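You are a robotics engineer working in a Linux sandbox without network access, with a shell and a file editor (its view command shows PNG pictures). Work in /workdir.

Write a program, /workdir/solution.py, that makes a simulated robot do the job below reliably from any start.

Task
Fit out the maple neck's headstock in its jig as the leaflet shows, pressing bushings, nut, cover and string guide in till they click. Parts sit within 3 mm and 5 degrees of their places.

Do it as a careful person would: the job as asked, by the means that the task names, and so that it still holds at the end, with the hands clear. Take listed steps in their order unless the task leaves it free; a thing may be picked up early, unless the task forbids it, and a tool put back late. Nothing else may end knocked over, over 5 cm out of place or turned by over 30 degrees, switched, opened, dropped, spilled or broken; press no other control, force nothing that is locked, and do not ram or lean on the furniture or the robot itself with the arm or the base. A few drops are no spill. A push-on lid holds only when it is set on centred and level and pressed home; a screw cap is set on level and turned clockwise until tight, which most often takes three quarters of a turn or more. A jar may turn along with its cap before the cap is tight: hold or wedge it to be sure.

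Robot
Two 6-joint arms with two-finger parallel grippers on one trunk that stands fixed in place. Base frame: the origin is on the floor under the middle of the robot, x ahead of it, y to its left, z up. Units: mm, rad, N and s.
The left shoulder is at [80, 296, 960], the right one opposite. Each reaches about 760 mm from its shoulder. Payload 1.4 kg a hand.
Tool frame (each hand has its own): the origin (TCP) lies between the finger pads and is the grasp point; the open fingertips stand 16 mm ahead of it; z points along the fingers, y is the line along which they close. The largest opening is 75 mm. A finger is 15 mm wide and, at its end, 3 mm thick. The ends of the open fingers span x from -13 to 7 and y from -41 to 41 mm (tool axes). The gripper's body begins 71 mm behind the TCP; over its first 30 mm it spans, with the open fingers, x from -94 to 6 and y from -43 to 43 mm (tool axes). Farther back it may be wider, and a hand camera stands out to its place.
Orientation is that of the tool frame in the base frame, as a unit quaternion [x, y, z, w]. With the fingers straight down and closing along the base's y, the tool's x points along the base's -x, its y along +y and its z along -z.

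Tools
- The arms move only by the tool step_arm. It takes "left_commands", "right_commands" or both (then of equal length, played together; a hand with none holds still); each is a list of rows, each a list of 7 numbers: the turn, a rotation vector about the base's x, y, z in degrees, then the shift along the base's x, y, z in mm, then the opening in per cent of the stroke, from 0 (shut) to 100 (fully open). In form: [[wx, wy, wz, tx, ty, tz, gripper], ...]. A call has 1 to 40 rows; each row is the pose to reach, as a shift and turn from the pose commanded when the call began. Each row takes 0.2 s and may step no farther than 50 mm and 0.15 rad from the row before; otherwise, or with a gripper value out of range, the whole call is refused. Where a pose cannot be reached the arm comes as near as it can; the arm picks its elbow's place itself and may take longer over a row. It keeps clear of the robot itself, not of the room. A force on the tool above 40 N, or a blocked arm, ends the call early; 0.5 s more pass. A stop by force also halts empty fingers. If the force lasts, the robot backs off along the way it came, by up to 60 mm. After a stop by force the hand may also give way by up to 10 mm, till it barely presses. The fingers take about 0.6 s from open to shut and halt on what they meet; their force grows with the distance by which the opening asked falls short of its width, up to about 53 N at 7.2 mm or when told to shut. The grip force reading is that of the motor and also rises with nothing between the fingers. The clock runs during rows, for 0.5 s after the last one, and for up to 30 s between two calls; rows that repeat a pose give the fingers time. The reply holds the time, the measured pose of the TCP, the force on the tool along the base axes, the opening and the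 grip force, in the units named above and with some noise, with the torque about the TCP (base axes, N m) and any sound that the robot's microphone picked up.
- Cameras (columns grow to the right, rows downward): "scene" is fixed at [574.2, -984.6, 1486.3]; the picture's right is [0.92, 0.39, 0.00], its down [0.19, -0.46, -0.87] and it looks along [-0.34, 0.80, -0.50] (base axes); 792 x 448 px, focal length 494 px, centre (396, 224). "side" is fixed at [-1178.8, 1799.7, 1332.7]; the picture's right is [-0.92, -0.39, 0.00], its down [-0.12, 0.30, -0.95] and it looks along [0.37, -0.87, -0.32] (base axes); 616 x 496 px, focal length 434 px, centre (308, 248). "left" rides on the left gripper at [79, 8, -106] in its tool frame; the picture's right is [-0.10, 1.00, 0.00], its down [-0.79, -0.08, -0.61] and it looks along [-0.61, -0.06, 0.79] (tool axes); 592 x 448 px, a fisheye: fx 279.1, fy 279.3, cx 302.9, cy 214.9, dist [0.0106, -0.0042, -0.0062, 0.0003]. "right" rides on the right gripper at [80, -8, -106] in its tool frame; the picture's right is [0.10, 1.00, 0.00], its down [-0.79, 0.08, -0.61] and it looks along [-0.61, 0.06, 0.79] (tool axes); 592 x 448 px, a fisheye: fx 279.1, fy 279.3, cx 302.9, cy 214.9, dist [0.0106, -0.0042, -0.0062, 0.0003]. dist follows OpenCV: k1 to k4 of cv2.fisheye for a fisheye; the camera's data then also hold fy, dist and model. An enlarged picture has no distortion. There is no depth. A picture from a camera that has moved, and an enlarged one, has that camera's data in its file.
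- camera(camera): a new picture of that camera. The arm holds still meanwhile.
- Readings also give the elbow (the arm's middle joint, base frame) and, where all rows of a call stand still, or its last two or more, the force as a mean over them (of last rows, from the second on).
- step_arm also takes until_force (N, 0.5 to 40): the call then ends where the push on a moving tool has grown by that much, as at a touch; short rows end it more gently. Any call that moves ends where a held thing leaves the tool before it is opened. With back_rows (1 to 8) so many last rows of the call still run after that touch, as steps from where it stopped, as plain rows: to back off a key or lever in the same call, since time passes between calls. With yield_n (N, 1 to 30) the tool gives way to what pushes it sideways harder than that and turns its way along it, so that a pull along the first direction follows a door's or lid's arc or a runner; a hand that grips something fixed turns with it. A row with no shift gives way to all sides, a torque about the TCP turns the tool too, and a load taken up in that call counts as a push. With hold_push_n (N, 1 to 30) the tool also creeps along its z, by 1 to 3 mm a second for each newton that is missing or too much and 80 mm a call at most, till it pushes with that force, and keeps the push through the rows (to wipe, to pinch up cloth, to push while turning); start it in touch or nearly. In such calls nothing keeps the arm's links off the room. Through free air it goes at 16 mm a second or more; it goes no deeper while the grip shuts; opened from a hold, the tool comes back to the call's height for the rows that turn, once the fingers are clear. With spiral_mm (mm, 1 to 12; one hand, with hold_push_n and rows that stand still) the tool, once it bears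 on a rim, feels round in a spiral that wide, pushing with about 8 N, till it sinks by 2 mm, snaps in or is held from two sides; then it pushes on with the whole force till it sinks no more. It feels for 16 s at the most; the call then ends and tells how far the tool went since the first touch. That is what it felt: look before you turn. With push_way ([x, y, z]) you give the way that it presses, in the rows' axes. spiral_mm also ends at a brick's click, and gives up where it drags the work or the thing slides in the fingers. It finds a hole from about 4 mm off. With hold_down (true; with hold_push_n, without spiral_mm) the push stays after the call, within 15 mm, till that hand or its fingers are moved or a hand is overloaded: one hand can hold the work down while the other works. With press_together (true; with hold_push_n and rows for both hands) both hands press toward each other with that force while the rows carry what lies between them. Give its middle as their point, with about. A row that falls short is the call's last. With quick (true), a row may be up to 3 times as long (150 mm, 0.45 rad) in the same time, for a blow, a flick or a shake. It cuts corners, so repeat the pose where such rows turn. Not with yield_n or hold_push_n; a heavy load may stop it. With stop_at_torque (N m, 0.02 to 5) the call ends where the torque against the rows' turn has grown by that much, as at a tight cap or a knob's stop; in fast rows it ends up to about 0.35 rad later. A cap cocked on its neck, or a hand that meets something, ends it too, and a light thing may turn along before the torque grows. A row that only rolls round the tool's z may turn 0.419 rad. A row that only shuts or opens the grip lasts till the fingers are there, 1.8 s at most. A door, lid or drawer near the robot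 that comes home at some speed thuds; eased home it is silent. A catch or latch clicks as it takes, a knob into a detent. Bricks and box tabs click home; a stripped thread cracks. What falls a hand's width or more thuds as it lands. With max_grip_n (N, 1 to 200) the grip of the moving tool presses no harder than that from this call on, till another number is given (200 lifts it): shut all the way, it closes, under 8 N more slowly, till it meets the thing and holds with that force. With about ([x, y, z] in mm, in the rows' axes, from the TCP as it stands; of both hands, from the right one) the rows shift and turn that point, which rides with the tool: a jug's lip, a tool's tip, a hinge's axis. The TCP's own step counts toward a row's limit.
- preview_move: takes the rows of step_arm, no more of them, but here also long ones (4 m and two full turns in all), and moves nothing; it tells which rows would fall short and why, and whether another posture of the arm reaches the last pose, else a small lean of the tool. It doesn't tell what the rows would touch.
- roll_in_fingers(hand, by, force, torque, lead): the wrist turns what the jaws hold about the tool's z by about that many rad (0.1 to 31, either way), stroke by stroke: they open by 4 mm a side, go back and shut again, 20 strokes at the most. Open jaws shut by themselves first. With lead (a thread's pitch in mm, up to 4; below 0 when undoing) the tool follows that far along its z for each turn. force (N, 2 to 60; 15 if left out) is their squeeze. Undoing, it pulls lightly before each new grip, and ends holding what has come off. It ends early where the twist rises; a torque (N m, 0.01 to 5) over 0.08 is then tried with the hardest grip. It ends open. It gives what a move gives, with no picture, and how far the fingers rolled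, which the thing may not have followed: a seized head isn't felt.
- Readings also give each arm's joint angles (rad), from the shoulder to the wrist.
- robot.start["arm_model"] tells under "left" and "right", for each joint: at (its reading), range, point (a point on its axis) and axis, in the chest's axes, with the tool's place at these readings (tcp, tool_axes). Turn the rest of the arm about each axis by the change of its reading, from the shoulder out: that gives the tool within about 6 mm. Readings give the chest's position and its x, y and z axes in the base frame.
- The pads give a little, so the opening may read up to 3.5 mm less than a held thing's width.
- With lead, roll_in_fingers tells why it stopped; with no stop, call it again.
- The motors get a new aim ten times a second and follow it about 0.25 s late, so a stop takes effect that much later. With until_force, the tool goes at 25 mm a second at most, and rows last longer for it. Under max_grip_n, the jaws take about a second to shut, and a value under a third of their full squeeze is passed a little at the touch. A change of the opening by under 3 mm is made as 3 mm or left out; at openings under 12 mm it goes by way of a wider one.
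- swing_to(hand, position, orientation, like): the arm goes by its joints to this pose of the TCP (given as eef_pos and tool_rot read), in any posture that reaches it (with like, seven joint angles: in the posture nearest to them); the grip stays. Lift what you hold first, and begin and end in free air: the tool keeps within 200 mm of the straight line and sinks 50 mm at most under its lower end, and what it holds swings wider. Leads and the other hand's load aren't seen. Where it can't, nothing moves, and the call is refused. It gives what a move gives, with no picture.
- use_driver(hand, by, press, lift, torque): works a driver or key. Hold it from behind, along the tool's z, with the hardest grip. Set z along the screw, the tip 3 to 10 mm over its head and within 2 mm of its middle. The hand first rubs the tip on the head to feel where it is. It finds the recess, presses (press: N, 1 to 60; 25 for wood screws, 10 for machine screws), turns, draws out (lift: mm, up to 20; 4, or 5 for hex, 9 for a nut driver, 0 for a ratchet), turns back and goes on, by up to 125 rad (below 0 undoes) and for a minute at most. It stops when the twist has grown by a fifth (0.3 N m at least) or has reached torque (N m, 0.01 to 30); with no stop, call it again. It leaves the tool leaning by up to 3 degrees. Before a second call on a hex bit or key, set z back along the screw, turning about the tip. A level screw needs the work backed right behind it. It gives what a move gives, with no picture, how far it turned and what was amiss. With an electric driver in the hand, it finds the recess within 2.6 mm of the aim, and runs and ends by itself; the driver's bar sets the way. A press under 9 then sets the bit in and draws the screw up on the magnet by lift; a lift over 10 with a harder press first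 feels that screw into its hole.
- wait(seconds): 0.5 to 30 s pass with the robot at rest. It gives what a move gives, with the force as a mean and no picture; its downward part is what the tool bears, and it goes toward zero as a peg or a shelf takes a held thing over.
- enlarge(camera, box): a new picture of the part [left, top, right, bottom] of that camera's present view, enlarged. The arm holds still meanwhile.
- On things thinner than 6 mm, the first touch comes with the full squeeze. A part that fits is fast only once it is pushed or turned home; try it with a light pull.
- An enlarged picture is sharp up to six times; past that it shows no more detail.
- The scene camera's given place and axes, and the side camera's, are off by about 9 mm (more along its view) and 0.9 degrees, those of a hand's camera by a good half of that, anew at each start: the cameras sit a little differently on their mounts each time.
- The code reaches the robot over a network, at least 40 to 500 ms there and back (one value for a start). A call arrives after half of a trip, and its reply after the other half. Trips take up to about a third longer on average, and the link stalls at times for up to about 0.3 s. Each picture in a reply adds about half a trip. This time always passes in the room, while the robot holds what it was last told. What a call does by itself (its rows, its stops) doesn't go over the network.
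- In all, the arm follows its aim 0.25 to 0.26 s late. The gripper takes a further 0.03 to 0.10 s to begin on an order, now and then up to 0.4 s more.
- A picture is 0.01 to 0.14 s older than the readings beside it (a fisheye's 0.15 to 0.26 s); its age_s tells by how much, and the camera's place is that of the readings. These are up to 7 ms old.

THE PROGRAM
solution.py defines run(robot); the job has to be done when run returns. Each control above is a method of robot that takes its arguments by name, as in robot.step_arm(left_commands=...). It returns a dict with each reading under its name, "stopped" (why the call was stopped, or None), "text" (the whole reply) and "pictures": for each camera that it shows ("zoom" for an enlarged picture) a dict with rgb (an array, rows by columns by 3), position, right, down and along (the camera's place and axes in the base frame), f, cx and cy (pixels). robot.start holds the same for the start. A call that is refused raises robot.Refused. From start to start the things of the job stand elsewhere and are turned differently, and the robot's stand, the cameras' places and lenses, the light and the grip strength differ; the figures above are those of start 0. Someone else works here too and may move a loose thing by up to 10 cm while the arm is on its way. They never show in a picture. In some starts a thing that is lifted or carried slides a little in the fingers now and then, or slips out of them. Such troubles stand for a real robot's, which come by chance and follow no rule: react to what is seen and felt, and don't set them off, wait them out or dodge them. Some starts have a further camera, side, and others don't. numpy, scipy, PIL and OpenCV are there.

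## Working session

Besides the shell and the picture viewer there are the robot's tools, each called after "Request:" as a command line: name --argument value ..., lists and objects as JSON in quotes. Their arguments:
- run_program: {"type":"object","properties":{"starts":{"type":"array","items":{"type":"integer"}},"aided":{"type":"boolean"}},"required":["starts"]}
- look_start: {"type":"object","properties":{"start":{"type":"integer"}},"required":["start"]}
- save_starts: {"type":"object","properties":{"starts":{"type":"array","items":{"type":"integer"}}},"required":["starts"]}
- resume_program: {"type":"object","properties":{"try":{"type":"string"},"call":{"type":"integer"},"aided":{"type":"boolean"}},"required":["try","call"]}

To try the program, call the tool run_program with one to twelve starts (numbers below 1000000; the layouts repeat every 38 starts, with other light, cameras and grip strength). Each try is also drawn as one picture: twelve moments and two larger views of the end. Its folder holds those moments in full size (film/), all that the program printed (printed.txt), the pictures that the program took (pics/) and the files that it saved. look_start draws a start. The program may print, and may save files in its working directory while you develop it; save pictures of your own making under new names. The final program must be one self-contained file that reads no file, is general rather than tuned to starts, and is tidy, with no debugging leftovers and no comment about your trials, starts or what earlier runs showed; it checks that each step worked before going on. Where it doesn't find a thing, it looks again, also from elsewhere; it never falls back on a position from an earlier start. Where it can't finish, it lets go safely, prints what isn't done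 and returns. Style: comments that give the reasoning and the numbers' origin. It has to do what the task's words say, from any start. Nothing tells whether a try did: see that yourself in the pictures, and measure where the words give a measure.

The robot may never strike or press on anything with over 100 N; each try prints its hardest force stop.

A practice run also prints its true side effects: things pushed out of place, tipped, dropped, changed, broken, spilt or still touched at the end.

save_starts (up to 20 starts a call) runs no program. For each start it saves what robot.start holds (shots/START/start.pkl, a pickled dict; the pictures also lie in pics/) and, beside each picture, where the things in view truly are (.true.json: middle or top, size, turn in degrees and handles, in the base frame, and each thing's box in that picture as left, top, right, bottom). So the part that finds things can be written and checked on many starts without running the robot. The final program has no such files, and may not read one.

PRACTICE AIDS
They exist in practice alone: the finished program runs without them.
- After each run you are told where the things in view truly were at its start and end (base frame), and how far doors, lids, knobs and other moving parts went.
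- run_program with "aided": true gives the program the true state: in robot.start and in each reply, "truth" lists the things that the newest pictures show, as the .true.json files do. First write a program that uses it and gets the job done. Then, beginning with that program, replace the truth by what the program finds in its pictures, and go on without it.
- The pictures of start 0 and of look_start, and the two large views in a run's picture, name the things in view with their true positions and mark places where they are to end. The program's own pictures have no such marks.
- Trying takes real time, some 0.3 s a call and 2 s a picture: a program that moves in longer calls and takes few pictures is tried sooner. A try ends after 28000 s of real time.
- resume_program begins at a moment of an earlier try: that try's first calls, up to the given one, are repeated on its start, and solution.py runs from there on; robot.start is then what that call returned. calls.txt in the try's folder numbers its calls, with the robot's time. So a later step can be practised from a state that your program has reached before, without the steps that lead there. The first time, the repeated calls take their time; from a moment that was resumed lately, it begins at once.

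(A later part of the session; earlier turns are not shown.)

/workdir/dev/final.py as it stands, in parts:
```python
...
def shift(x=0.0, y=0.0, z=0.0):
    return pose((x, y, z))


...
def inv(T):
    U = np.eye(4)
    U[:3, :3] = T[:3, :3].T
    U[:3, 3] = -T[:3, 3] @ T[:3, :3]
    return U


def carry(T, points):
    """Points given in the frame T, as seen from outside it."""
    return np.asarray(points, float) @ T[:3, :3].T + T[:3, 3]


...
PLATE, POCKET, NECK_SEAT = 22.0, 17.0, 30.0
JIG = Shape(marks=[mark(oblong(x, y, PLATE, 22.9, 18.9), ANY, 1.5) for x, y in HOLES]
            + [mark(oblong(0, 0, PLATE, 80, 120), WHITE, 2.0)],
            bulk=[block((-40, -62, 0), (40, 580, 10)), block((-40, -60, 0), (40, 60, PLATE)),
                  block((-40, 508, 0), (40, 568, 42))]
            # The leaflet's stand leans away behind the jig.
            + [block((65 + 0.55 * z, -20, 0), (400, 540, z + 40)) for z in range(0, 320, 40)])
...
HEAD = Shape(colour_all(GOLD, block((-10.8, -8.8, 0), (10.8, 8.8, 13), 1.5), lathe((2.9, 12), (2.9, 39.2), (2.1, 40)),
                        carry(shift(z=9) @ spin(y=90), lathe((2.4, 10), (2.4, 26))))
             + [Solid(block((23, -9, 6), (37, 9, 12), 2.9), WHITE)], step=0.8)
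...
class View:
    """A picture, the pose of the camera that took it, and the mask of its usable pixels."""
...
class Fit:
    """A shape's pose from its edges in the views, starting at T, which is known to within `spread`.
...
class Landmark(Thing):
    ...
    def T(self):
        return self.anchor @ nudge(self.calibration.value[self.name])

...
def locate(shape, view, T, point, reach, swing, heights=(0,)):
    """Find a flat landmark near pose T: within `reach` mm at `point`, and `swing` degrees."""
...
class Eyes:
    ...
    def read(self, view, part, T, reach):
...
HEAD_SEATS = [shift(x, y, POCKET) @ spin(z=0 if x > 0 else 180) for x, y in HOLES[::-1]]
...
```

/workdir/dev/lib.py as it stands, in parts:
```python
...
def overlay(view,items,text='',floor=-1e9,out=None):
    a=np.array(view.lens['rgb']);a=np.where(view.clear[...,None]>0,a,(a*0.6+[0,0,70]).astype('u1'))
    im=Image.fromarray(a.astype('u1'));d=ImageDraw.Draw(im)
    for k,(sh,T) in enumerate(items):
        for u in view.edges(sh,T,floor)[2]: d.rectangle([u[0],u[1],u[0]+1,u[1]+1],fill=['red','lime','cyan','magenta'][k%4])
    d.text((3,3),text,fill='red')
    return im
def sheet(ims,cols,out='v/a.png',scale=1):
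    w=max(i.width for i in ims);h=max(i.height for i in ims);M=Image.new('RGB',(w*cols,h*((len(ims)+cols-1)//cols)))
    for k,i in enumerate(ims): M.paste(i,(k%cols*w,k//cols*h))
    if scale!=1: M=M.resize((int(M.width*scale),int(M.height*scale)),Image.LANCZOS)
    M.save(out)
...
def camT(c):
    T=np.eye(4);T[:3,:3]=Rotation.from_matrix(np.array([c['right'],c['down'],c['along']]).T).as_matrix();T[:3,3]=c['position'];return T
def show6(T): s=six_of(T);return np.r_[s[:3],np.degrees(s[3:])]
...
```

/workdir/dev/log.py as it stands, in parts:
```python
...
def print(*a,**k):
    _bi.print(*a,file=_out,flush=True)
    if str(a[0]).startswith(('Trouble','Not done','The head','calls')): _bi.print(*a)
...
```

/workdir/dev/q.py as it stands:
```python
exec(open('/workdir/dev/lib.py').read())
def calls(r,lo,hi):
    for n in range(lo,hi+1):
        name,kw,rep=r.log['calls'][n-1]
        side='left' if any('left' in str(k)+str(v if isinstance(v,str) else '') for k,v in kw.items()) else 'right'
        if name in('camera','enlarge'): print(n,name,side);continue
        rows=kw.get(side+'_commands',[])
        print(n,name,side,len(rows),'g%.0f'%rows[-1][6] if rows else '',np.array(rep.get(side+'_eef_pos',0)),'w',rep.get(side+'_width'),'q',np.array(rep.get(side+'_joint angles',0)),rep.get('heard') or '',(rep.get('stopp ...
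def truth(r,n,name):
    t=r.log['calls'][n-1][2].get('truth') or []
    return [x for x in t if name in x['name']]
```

View /workdir/v/a.png

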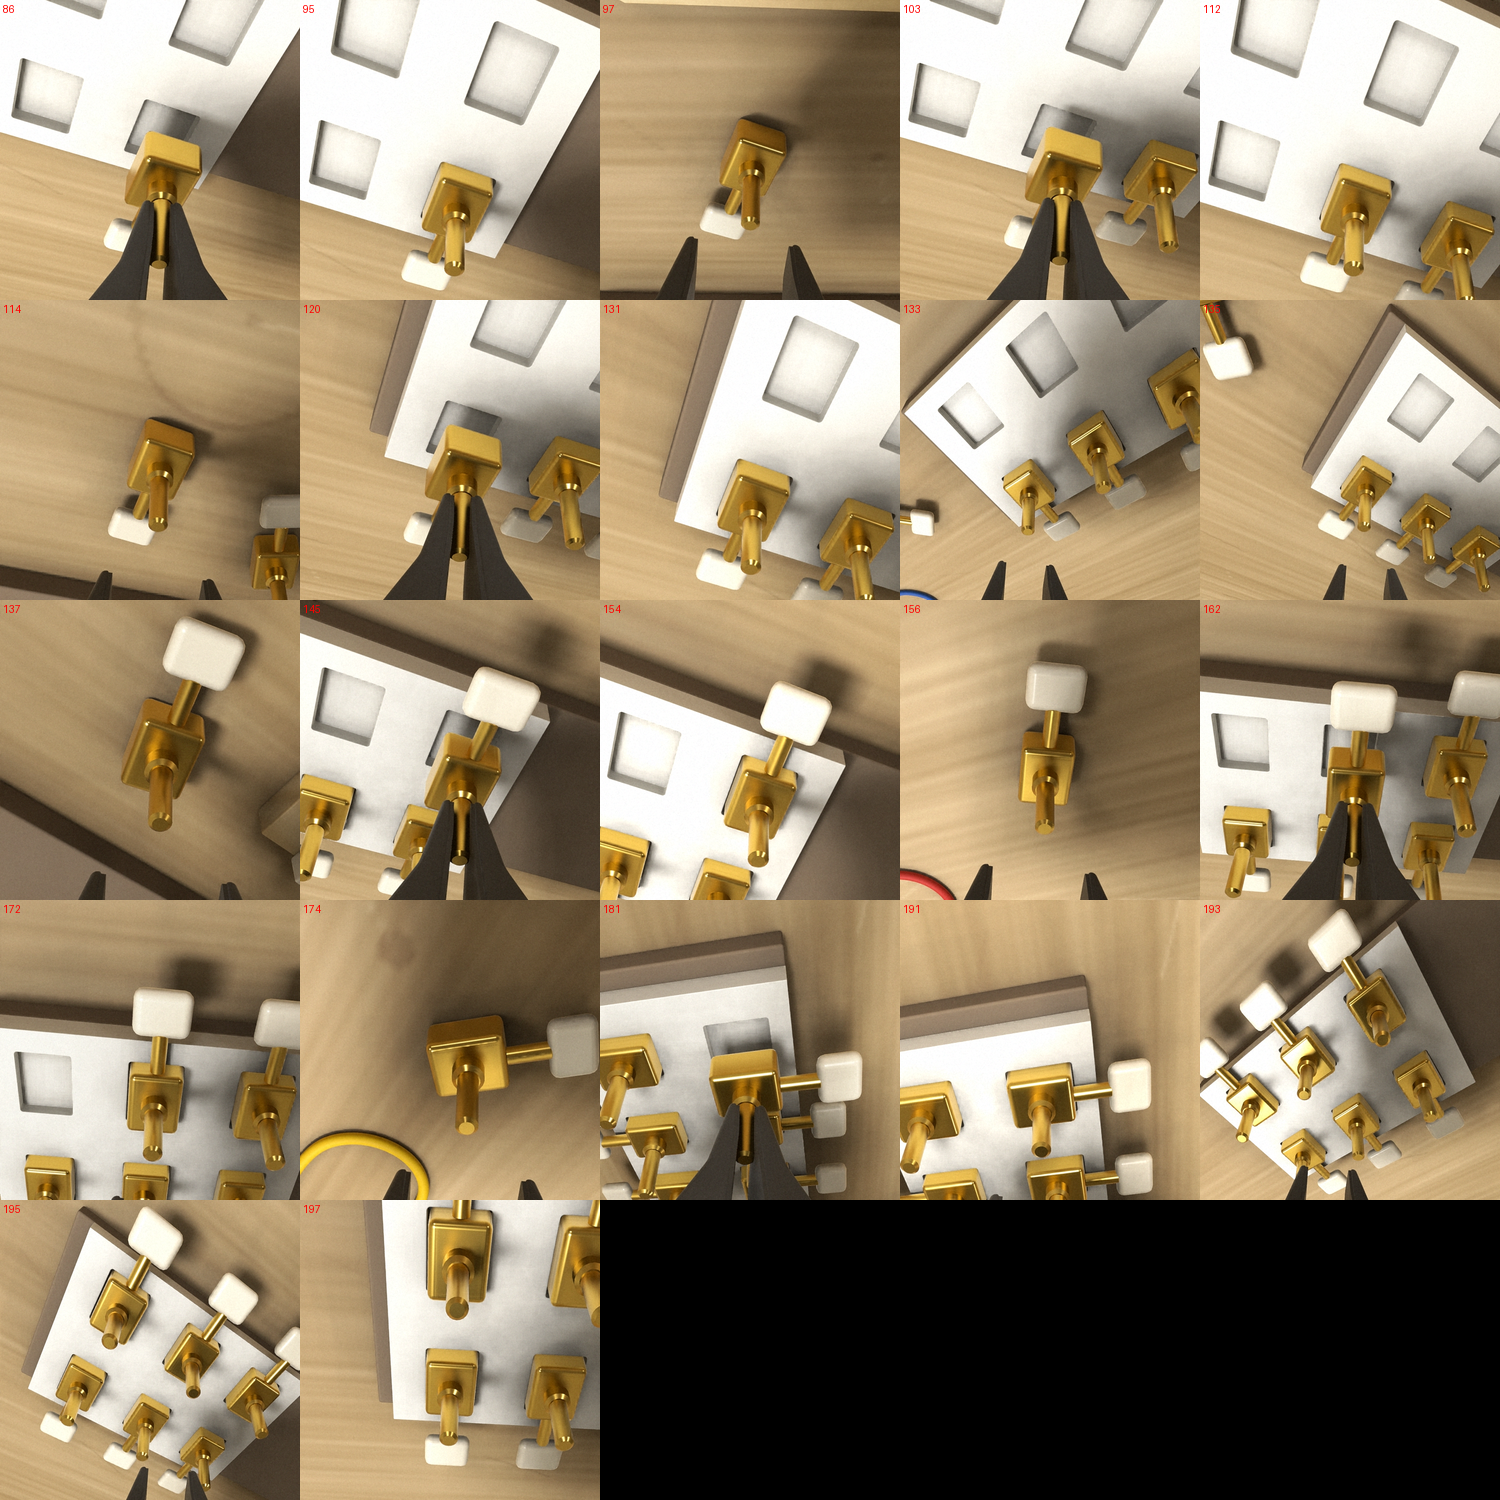

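```bash
cd /workdir && cat >> dev/q.py <<'E'
def pic(d,n):
    """A View of call n of a run of the final build, at the camera pose that the robot gave."""
    ns=[int(l.split()[0]) for l in open(d+'/calls.txt') if l.split()[-1] in('enlarge','camera')]
    fs=[f for f in sorted(glob.glob(d+'/pics/*.png'),key=lambda f:int(os.path.basename(f).split('_')[0])) if not os.path.basename(f).startswith('000_')]
    f=dict(zip(ns,fs))[n];c=json.load(open(f[:-4]+'.json'));c['rgb']=np.array(Image.open(f).convert('RGB'))
    return View(c,camT(c))
E
ls runs/057_start21/pics | head -12; cat $(ls runs/057_start21/pics/*.json | sed -n 30p) | head -c 600; cat > /tmp/a.py <<'E'
exec(open('/workdir/dev/q.py').read())
d='runs/057_start21';ims=[]
J=shift(525,-253,740)
for n in (131,133,135,193,195,197):
    v=pic(d,n)
    f=locate(JIG,v,J,carry(J,(0,0,PLATE)),35,6,range(-24,25,8))
    f=Fit(JIG,[v],f.T,(3,3,3,.02,.02,.02),1.5)
    items=[(JIG,f.T)];txt='%d jig %.2f %d'%(n,f.support,f.count)
    seat=f.T@HEAD_SEATS[2]
    h=Fit(HEAD,[v],seat,(0.7,0.7,0.3,0.015,0.015,0.03),1.5,seat[2,3]+5.7)
    print(n,show6(f.T),'%.2f %d'%(f.support,f.count),show6(inv(seat)@h.T),'%.2f %d'%(h.support,h.count))
    ims.append(overlay(v,items+[(HEAD,h.T)],txt))
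sheet(ims,3)
E
python3 /tmp/a.py
```

```text
000_left.json
000_left.png
000_right.json
000_right.png
000_scene.json
000_scene.png
000_side.json
000_side.png
005_right.json
005_right.png
007_zoom.json
007_zoom.png
{"position": [335.1, 334.4, 961.1], "right": [0.1726, 0.9827, 0.0671], "down": [0.704, -0.1707, 0.6893], "along": [0.6888, -0.0717, -0.7214], "f": 742.6, "cx": 297.9, "cy": 650.0, "age_s": 0.154}131 [ 519.74 -250.84  744.14    0.32    4.75    2.96] 0.78 264 [ 0.14 -0.08  0.01  0.16 -0.06 -0.27] 0.99 157
133 [ 516.37 -251.84  744.55   -0.24    5.72    2.99] 0.80 397 [ 0.1  -0.07 -0.01  0.03 -0.18 -0.52] 0.87 158
135 [ 519.61 -249.64  744.23    0.56    4.68    3.05] 0.79 388 [ 0.22 -0.09 -0.12 -0.   -0.14 -0.3 ] 0.97 163
193 [ 518.32 -251.85  744.71   -0.27    5.69    3.  ] 0.69 528 [ 0.01 -0.29  0.04 -1.79 -0.04 -0.63] 0.72 168
195 [ 523.25 -250.71  744.72    0.2     5.04    3.04] 0.73 522 [ 0.09 -0.3   0.12 -0.18 -0.24 -0.11] 0.87 148
197 [ 518.48 -251.94  744.27    0.01    4.86    3.02] 0.74 275 [-0.01 -0.2   0.16 -0.07  0.02 -0.24] 0.87 176
```

View /workdir/v/a.png

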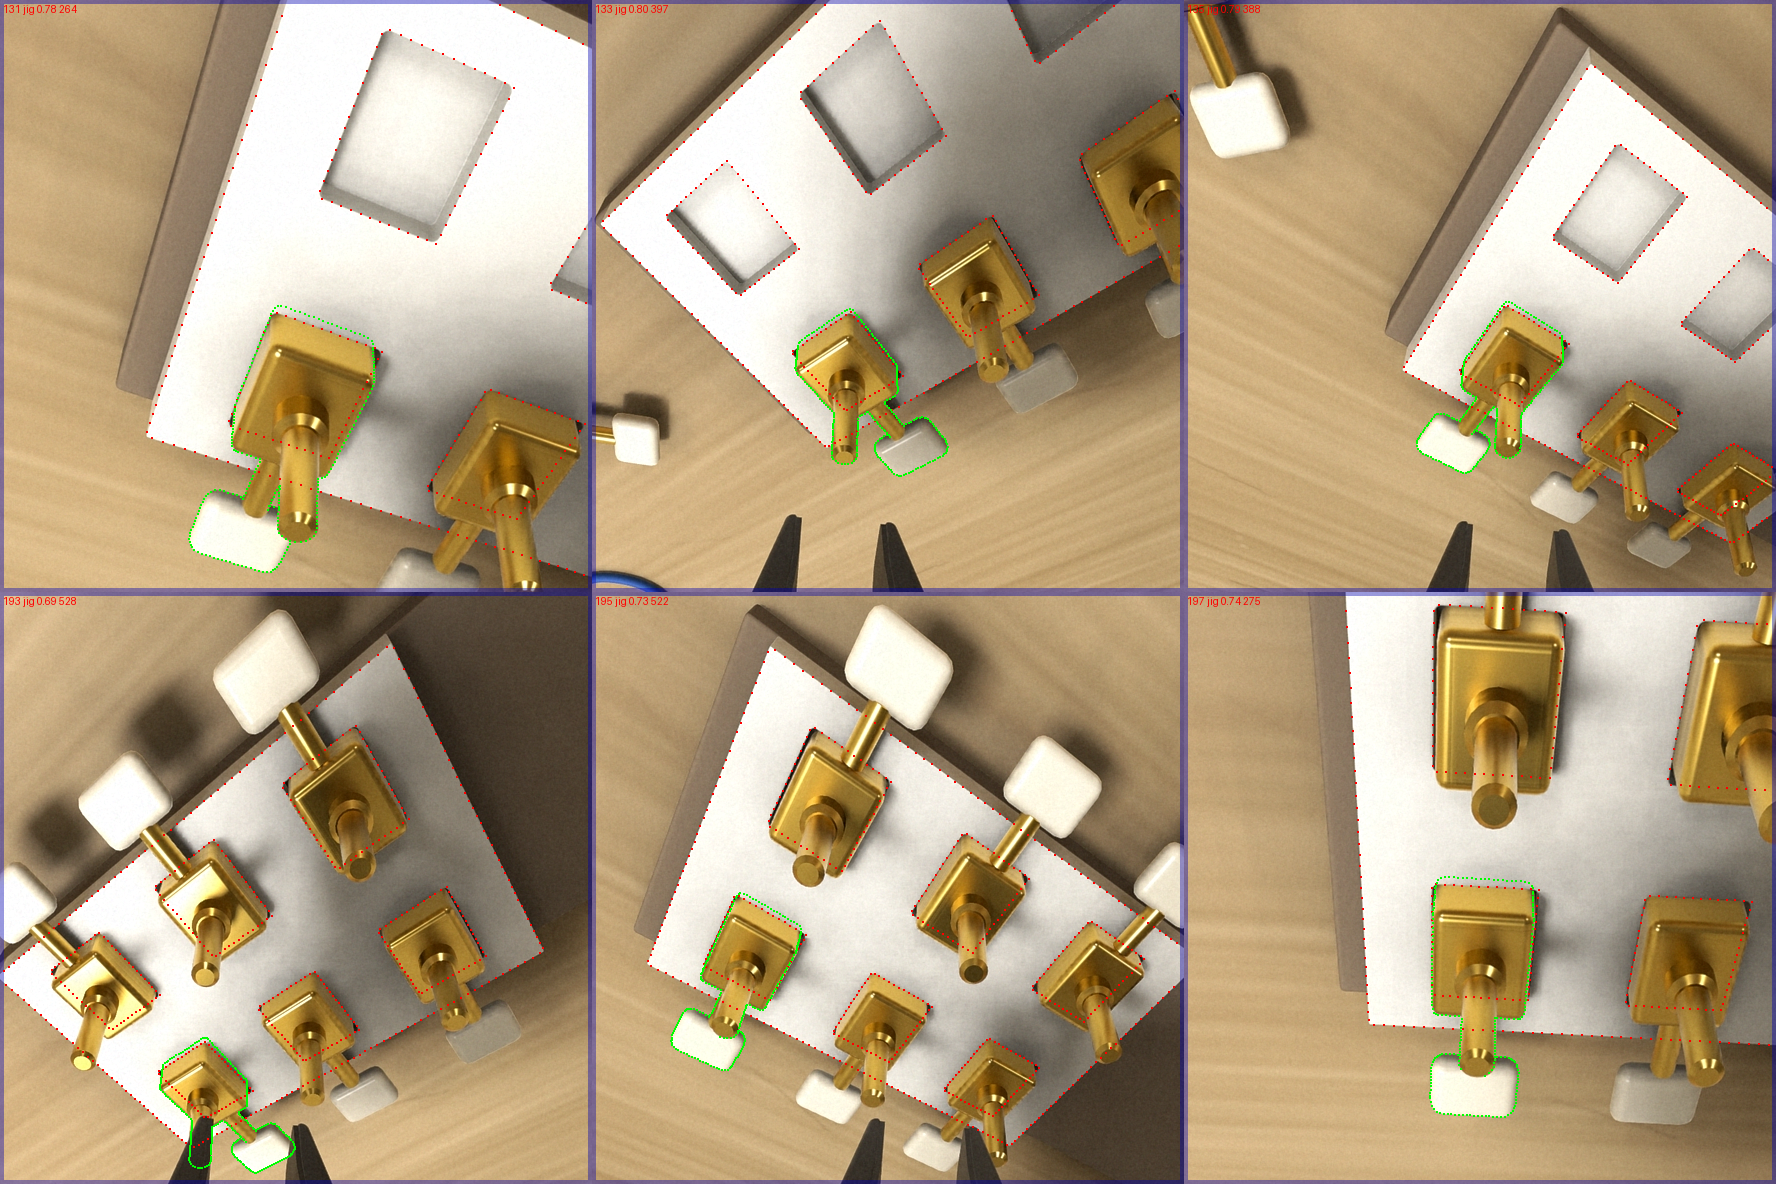

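```bash
cd /workdir; ls; cmp solution.py dev/final_v1.py && echo same; wc -l dev/src/*.py; ls runs | tail -15
```

```text
dev
pics
runs
shots
solution.py
start0
v
same
   121 dev/src/a_geom.py
   177 dev/src/b_shapes.py
   205 dev/src/c_vision.py
   383 dev/src/d_arm.py
   418 dev/src/e_world.py
   240 dev/src/f_job.py
   371 dev/src/g_hands.py
   276 dev/src/h_neck.py
    95 dev/src/i_run.py
  2286 total
056_start191
056_start192
056_start193
057_start20
057_start21
057_start22
057_start23
057_start24
057_start25
057_start26
057_start27
057_start28
057_start29
057_start30
057_start31
```

```bash
cd /workdir; cat dev/src/g_hands.py
```

```text
# --------------------------------------------------------------------------- handling

class Hands(Eyes):
    """Picks parts up, puts them down and fits them."""

    def pick(self, part, move):
        """Take a part. False if it lies otherwise than was thought, so that the grip must be chosen anew."""
        kind, thought, arm = part.kind, part.T, move.arm
        arm.opening = move.width + move.spare
        rise = carry(thought, part.shape.points)[:, 2].max() - carry(thought @ move.grasp, hand_points(0))[:, 2].min()
        above = overlook(arm, thought @ move.grasp, thought[:3, 3], rise + 25)
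        self.go(arm, above)
        if not self.examine(arm, part, thought, 10):
            if not self.visit(arm, part, thought, 10):
                part.lose(thought[:3, 3])
                raise Failure(f'the {kind.name} is no longer where it was')
            self.go(arm, above)
        moved = gap(thought, part.T)
        part.doubts = part.doubts + 1 if norm(moved[:3]) > 5 or norm(moved[3:]) > 0.1 else 0
        if part.doubts > 1:  # when views keep disagreeing, it lies on another side and must be made out anew
            part.lose(part.T[:3, 3])
        if part.doubts:
            return False
        goal, point = part.T @ move.grasp, np.array([0, 0, 11])  # between the pads' ends
        arm.move(raised(goal, rise + 3), 12)
        arm.part = part
        part.lose(part.T[:3, 3])  # till it is let go of in good order
        self.bench.shunned.append(goal)  # till it has proved good
        arm.land(goal, point, (1.4, 1.9 if kind is HEADS else 1.2))
        miss = carry(inv(arm.tool()) @ goal, point) - point
        arm.grip(0)
        print('   grip', miss, arm.width)  # DEV
        if not -2.2 < arm.width - move.width < 1.0:  # the pads give by about 1.2 mm
            raise Failure(f'the {kind.name} is not well in the fingers')
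        self.bench.shunned.pop()
        arm.held = shift(miss[0], 0, miss[2]) @ inv(move.grasp)  # closing has centred it between the fingers
        arm.pinched = arm.width
        arm.move(raised(arm.tool(), 14), 4)
        return True

    @staticmethod
    def check_hold(arm):
        if abs(arm.width - arm.pinched) > 2:
            raise Failure(f'the {arm.part.kind.name} has slipped')

    def carry_to(self, arm, goal):
        tools = np.array([arm.tool(), goal @ inv(arm.held)])
        self.go(arm, tools[1], max(18, *tools[:, 2, 3] - arm.part.shape.bottom(tools @ arm.held)))
        self.check_hold(arm)

    def regard(self, arm):
        """See how the part sits in the fingers. Gives the view, and whether that has shown it."""
        kind = arm.part.kind
        view = self.bench.mask(arm.look(around(carry(arm.tool() @ arm.held, (0, 0, 0)), 48)))
        T, pinched = view.tool @ arm.held, shift(z=kind.height)
        roll = 0.001 if kind.round else 0.05

        def fit_from(start, spread):
            fit = Fit(kind.shape, [view], start, spread, 2.5, frame=start @ pinched)
            fit = Fit(kind.shape, [view], fit.T, spread, 1.0, frame=fit.T @ pinched)
            # An outline that is 0.1 mm off would put the part 1 mm nearer or farther. So, along
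            # the line of sight, it is put where it is likeliest without the picture.
            place = (fit.T @ pinched)[:3, 3]
            ray = place - view.T[:3, 3]
            weighed = ray / np.square(spread[:3])
            fit.T = shift(*ray * (weighed @ ((start @ pinched)[:3, 3] - place)) / (weighed @ ray)) @ fit.T
            return fit

        # The grip is known to 0.7 mm, unless the part has slid down since; so a slide has to fit clearly better.
        kept = fit_from(T, (0.7, 0.7, 0.7, 0.06, 0.06, roll))
        print('   held', s6(inv(T @ pinched) @ kept.T @ pinched), '%.2f %d' % (kept.support, kept.count))  # DEV
        slid = [fit_from(raised(T, -drop), (0.6, 0.6, 3, 0.12, 0.12, 2 * roll)) for drop in (0, 3, 6, 9)]
        fit = max([kept] + slid, key=lambda other: other.support + 0.1 * (other is kept))
        print('   SLID', s6(inv(T @ pinched) @ fit.T @ pinched), '%.2f %d' % (fit.support, fit.count)) if fit is not kept else None  # DEV
        if fit.support > 0.5:
            arm.held = inv(view.tool) @ fit.T
        return view, fit.support > 0.4

    @staticmethod
    def let_go(arm, T=None):
        """Open the fingers round a part, which is then at T (None: to be looked for), and back off upward."""
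        part = arm.part
        part.last = carry(arm.tool(), (0, 0, 11))
        arm.ease()
        arm.grip(max(arm.width + 11, part.kind.opening))
        arm.held, arm.part, part.T = None, None, T
        arm.move(raised(arm.tool(), part.kind.top - part.kind.tips + 25), 8)

    def set_down(self, arm, goal):
        self.carry_to(arm, raised(goal, 15))
        _, shown = self.regard(arm)
        arm.push(raised(goal, 3) @ inv(arm.held), (0, 0, 0), arm.held[:3, 3])
        arm.push(goal @ inv(arm.held), 2 * DOWN, arm.held[:3, 3], 3)
        stands = shown and lean_of(goal) < 1 and arm.part.kind is not GUIDES
        self.let_go(arm, shift(*(arm.tool() @ arm.held - goal)[:2, 3]) @ goal if stands else None)

    def put_away(self, arm):
        """After a mishap: free the hand, laying what it still holds on the bench."""
        if arm.held is None or arm.width < 1:
            return self.let_go(arm)
        arm.pinched = arm.width
        arm.move(raised(arm.tool(), 25), 5)
        T, spots = arm.tool() @ arm.held, self.bench.free_spots()
        T = np.eye(4) if lean_of(T) < 25 else shift(*-T[:2, 3], -arm.part.shape.bottom(T)) @ T
        goals = np.array([shift(*spot) @ spin(z=yaw) @ T for spot in spots for yaw in YAWS])
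        cost = awkwardness(self.bench, arm, arm.part, raised(goals, 3) @ inv(arm.held), BENCH)
        self.set_down(arm, goals[(cost + norm(goals[:, :3, 3] - arm.tool()[:3, 3]) / 500).argmin()])

    def aim(self, arm, kind, base, seat):
        """From one picture: the held part's place in the fingers, its seat, and where it must enter."""
        view, shown = self.regard(arm)
        if not shown:
            raise Failure(f'the {kind.name} has turned in the fingers')
        view.cover(kind.shape, view.tool @ arm.held)
        fit = Fit(base.shape, [view], base.T, (1.5, 1.5, 0.6, 0.004, 0.004, 0.005), 3.0)
        print('   base', s6(inv(base.T) @ fit.T), '%.2f %d' % (fit.support, fit.count))  # DEV
        seen = fit.T if fit.support > 0.5 else base.T
        goal = seen @ seat
        if kind is not BUSHINGS:
            return goal, goal
        head = min(self.bench.all_of(HEADS), key=lambda head: norm((head.T - goal)[:3, 3]))
        view.uncover()
        self.bench.mask(view, head).cover(kind.shape, view.tool @ arm.held)
        post = seen @ inv(base.T) @ head.T
        fit = Fit(POST, [view], post, (0.7, 0.7, 0.1, 0.002, 0.002, 0.001), 1.5, seen[2, 3] + HEADSTOCK + 0.5)
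        print('   post', s6(inv(post) @ fit.T)[:3], '%.2f %d' % (fit.support, fit.count))  # DEV
        tip = carry(fit.T if fit.support > 0.6 and fit.count > 30 else post, (0, 0, HEADS.top))
        return goal, shift(*(tip - goal[:3, 3])[:2]) @ goal

    @staticmethod
    def height_over(arm, goal):
        return (inv(goal) @ arm.tool() @ arm.held)[2, 3]

    @staticmethod
    def enter(arm, kind, goal, foot):
        """Bring a peg into its hole as one does by feel: tipped, so that `foot`, a point of its edge, is lowest.

        That point dips into the hole from some mm off and is slid against the hole's wall, which
        lines the peg up. Then the peg is set upright and sinks. A bushing goes onto its post the
        same way, with the edge of its bore. The forces (N) are just enough to move the parts,
        which slide easily, past the joints' friction.
        """
        point, way = carry(arm.held, foot), goal[:3, :3] @ kind.ways(foot)[1]

        def tool(inside, depth, tip):
            return goal @ kind.tipped(foot, inside, depth, tip) @ inv(arm.held)

        def tell(name):  # DEV
            T = inv(goal) @ arm.tool() @ arm.held  # DEV
            print('   %-6s' % name, carry(T, foot) - foot - (0, 0, kind.over), s6(T)[3:])  # DEV

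        arm.land(tool(kind.inside, -2, kind.tip), point, (kind.inside / 2, 1.5))
        tell('land')  # DEV
        gap_left = (carry(arm.tool(), point) - carry(tool(0, 1, 0), point))[2]
        arm.push(raised(arm.tool(), -gap_left), 1.2 * DOWN, point, 3)
        tell('touch')  # DEV
        arm.push(tool(0, 2, kind.tip), 2 * DOWN + 1.6 * way, point)
        tell('slide')  # DEV
        arm.push(tool(0, 3, 0), 3 * DOWN + 1.1 * way, point, 5)
        tell('right')  # DEV
        arm.push(tool(0, 5, 0), 4 * DOWN, point, 3)
        tell('sink')  # DEV

    def thread(self, arm, goal):
        """Bring a bushing down its post and into the hole, pushing the post to the hole's middle if need be."""
        point, entry = arm.held[:3, 3], BUSHINGS.entry
        arm.push(raised(goal, entry - 2) @ inv(arm.held), 2.5 * DOWN, point, 5)
        for way in ring(0, 0, 0, 1, 5)[[0, 2, 4, 1, 3]]:
            print('   thread', s6(inv(goal) @ arm.tool() @ arm.held))  # DEV
            if self.height_over(arm, goal) < entry - 2.5:
                break
            arm.push(raised(goal, entry - 3) @ inv(arm.held), 3 * DOWN + 2 * way, point, 3)
        arm.push(goal @ inv(arm.held), 5 * DOWN, point, 3)
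        print('   thread', s6(inv(goal) @ arm.tool() @ arm.held))  # DEV
        return self.height_over(arm, goal) < entry - 2

    def insert(self, arm, part, base, seat):
        """Put the held part into its seat, which is given in the base's frame, and let go of it."""
        kind, bias = part.kind, 0.0
        # The aim is least sure along the line of sight, so later landings are nearer to the camera or farther off.
        for count, beyond in enumerate((0, 0, 1.8, -1.8, 0, 3, -3)):
            self.carry_to(arm, raised(base.T @ seat, kind.over + 13))
            goal, start = self.aim(arm, kind, base, seat)
            if arm.room(raised(goal, kind.over) @ inv(arm.held)) < -0.05:
                raise Failure(f'the {kind.name} sits too far askew in the fingers')
            costs = entry_costs(self.bench, arm, part, goal, inv(arm.held)[None])[:, 0]
            feet = [kind.feet[k] for k in np.argsort(costs) if costs[k] <= costs.min() + 1]
            foot = feet[count % len(feet)]
            sight = unit((goal - arm.camera())[:3, 3] * (1, 1, 0))
            self.enter(arm, kind, start @ shift(bias) if kind is NUTS else shift(*beyond * sight) @ start, foot)
            self.check_hold(arm)
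            off = (inv(goal) @ arm.tool() @ arm.held)[:3, 3]
            if kind.over - off[2] < kind.sunk:
                # It rests on the rim, which tells its height in the fingers. The arm gives by 1 mm under this push.
                arm.held = arm.held @ shift(z=0.7 * np.clip(kind.over - off[2] - 1, -2, 2))
            elif kind is NUTS and abs(off[0]) > 1.3:  # its slot is open at both ends
                bias = np.clip(bias - off[0] / 2, -4, 4)
            elif norm(off[:2]) < 5 and (kind is not BUSHINGS or self.thread(arm, goal)):  # or it is beside its post
                return self.let_go(arm, arm.tool() @ arm.held)
            arm.move(raised(arm.tool(), kind.over + 6 - self.height_over(arm, goal)), 4)
        raise Failure(f'the {kind.name} does not go in')

    @staticmethod
    def stands_in(part, seat):
        off = gap(seat, part.T)
        return norm(off[:2]) < 2.3 and lean_of(part.T) < 10 and (part.kind.round or abs(off[5]) < 0.2)

    def check_standing(self, arm, part, base, seat):
        """See that a part stands upright in its hole, about 2 mm proud, as it must before it is pressed."""
        votes = []  # One view can be fooled: by a glint, or by a part that stands higher up and nearer.
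        for yaw in (-35, 35, 0):
            self.go(arm, vantage(arm, seat[:3, 3], 70, 5, yaw))
            view = self.lined_up(arm, base, (inv(base.T) @ seat)[:3, 3], 48)
            votes.append(self.is_seated([view], part, raised(seat, 1.5))
                         or self.read(view, part, raised(seat, 2), 8) and self.stands_in(part, seat))
            if sum(votes) == 2:
                return
        raise Failure(f'the {part.kind.name} does not stand in its hole')

    def press(self, arm, part, base, seat):
        """With the fingertips, press a part that stands in its hole, harder and harder till it clicks."""
        kind, (end, back, front) = part.kind, FINGER[0][:3]
        top = raised(seat, kind.top + 2)  # it stands out by about 2 mm
        tools = raised(top, -kind.tips) @ kind.grasps
        # The wrist is the softest joint, so the fingers stand as upright as the reach allows.
        cost = awkwardness(self.bench, arm, part, tools, top[2, 3]) + kind.barred + (TILTS[:, None] / 25) ** 2
        cost += 0.3 * norm(gap(arm.tool(), tools)[..., 3:])
        tool = tools[np.unravel_index(cost.argmin(), cost.shape)]
        point = np.array([(back + front) / 2 - np.clip(tool[2, 0] / 0.15, -1, 1) * 4.5, 0, end])  # their lower end
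        arm.opening = kind.opening
        self.go(arm, raised(tool, 26))
        view = self.lined_up(arm, base, (inv(base.T) @ seat)[:3, 3], 48)
        goal = inv(view.error) @ shift(*top[:3, 3] - carry(tool, point)) @ tool
        arm.grip(kind.opening if kind.press else 0)
        arm.land(raised(goal, 4), point, (1.0, 1.8))
        arm.grip(kind.press)
        arm.push(raised(arm.tool(), goal[2, 3] - arm.tool()[2, 3]), 2 * DOWN, point, 3)
        touch = arm.tool()
        way = DOWN + 0.1 * unit((top[:3, 3] - arm.pivots[0]) * (1, 1, 0))  # slanting outward eases the joints
        # Push fits take up to 30 N. Far out, the joints trail so much from 20 N on that the robot
        # takes the arm for blocked. Its stop comes a moment late, so the push rises at full speed.
        for force in (9, 14, 19, 25, 30):
            off = carry(arm.tool(), point) - carry(goal, point)
            if arm.clicked or norm(off[:2]) > 7 or -off[2] > 6 + force / 4:  # farther, the tips have slid off
                break
            with contextlib.suppress(Stopped):
                arm.push(raised(arm.tool(), -1.5), force * way, point, 1)
            print('   press', force, carry(arm.tool(), point) - carry(goal, point), arm.clicked, 'tilt %.0f' % lean_of(tool @ spin(y=180)))  # DEV
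        arm.push(touch, DOWN, point, 3)
        arm.move(raised(goal, 28), 8)
        arm.grip(kind.opening)

    def lined_up(self, arm, base, point, size):
        """A view of a point of the base, its pose corrected by how the base itself shows in it."""
        view = self.bench.mask(arm.look(around(carry(base.T, point), size)))
        fit = Fit(base.shape, [view], base.T, (2, 2, 0.5, 0.003, 0.003, 0.005), 3.0)
        if fit.support < 0.6:
            wider = locate(base.shape, view, base.T, carry(base.T, point), 12, 0)
            fit = max(fit, wider, key=lambda other: other.support)
        print('   line', s6(inv(base.T) @ fit.T), '%.2f %d' % (fit.support, fit.count))  # DEV
        if fit.support > 0.5:
            view.error = base.T @ inv(fit.T)
            view.T, view.tool = view.error @ view.T, view.error @ view.tool
        return view

    def views_of(self, base, point):
        """Two views from different sides, which together tell heights."""
        views = []
        for yaw in (-35, 35):
            self.go(self.right, vantage(self.right, carry(base.T, point), 80, 10, yaw))
            views.append(self.lined_up(self.right, base, point, 80))
        return views

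    def is_seated(self, views, part, seat, within=2.0):
        """Whether the views show the part `within` so many mm and 4 degrees of its seat. If so, it gets that pose."""
        kind = part.kind
        for view in views:
            view.uncover()
            self.bench.mask(view, part)
        spread = (0.7, 0.7, 0.3 * len(views) ** 2, 0.015, 0.015, 0.001 if kind.round else 0.03)
        fit = Fit(kind.shape, views, seat, spread, 1.5, seat[2, 3] + kind.entry + 0.7)
        off = six_of(inv(seat) @ fit.T)
        print('   seated', kind.name, s6(inv(seat) @ fit.T), '%.2f %d' % (fit.support, fit.count))  # DEV
        if fit.support > 0.55 and norm(off[:2]) < 2 and abs(off[2]) < within and norm(off[3:]) < 0.07:
            part.T = seat @ shift(*off[:2])
            return True
        return False

    def make_fast(self, arm, part, base, seat):
        """Press a part that stands in its seat home, if it is of that kind, and check that it is there."""
        kind, point = part.kind, (inv(base.T) @ seat)[:3, 3]
        for _ in range(4):
            if kind.press is not None and not arm.clicked:
                self.check_standing(arm, part, base, seat)
                with contextlib.suppress(Stopped):
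                    self.press(arm, part, base, seat)
        part.T = seat
        seen = self.is_seated([self.lined_up(arm, base, point, 48)], part, seat)
        if not (seen if kind.press is None else arm.clicked):
            if not self.is_seated(self.views_of(base, point), part, seat, 2.0 if kind.press is None else 0.6):
                raise Failure(f'the {kind.name} is not home')

    def plan(self, kind, seat):
        """The part of the kind that is handiest for a seat, and its next move."""
        bench = self.bench
        for again in (False, True):
            loose = bench.loose(kind)
            there = [part for part in loose if norm((part.T - seat)[:2, 3]) < 25]  # one in the way comes first
            costs = seat_costs(bench, self.right, there[0] if there else Thing(kind.shape, kind=kind), seat)
            moves = {part: next_move(bench, self.arms, part, seat, costs) for part in there or loose}
            if any(move.cost < np.inf for move in moves.values()):
                return min(moves.items(), key=lambda item: item[1].cost)
            if again:
                raise Hopeless(f'no {kind.name} is to be found where the hands can take it')
            for part in moves:  # they may lie otherwise than was thought
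                part.lose(part.T[:3, 3])
            self.seek(kind)
            self.hunt(kind, seat[:3, 3])

    def secure(self, part, base, seat):
        """Bring a part home that is in the right hand, or that stands in its seat already."""
        arm, goal = self.right, base.T @ seat
        arm.clicked = False
        part.homes.append(raised(goal, 0 if part.kind.press is None else 2))
        try:
            if arm.part:
                self.insert(arm, part, base, seat)
            self.make_fast(arm, part, base, goal)
        except Failure:
            if not arm.clicked:
                part.lose(goal[:3, 3])
                raise
            if arm.part:  # what has clicked is fast: pulling at it would lift the neck
                self.let_go(arm)
            part.T = goal
        part.seat = seat

    def carry_out(self, part, move, base):
        """Make a move. True if that has fitted the part."""
        print('move', part.kind.name, s6(part.T), 'cost %.2f' % move.cost, move.arm.side, s6(move.goal), move.last, 'tilt %.0f lean %.0f' % (lean_of(move.grasp @ spin(y=180)), lean_of(part.T)))  # DEV
        if not self.pick(part, move):
            return False
        if move.last:
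            self.secure(part, base, inv(base.T) @ move.goal)
        else:
            self.set_down(move.arm, move.goal)
        return move.last

    def install(self, kind, base, seat):
        """Fit one part of the kind, whatever befalls it on the way."""
        mishap = f'the {kind.name} does not lie still'
        self.bench.whim, self.bench.shunned = 0, []
        for attempt in range(12):
            try:
                for arm in self.arms:
                    if arm.part:
                        self.put_away(arm)
                self.seek(kind)
                for part in self.bench.loose(kind):
                    # One that only needs pressing is left in its hole, unless pressing keeps failing.
                    if kind.press is not None and attempt % 3 < 2 and self.stands_in(part, base.T @ seat):
                        return self.secure(part, base, seat)
                if self.carry_out(*self.plan(kind, base.T @ seat), base):
                    return
            except Hopeless:
                raise
            except Failure as failure:
                mishap, self.bench.whim = str(failure), min(2, self.bench.whim + 0.5)
                print('MISHAP', mishap)  # DEV
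        raise Failure(mishap)
```

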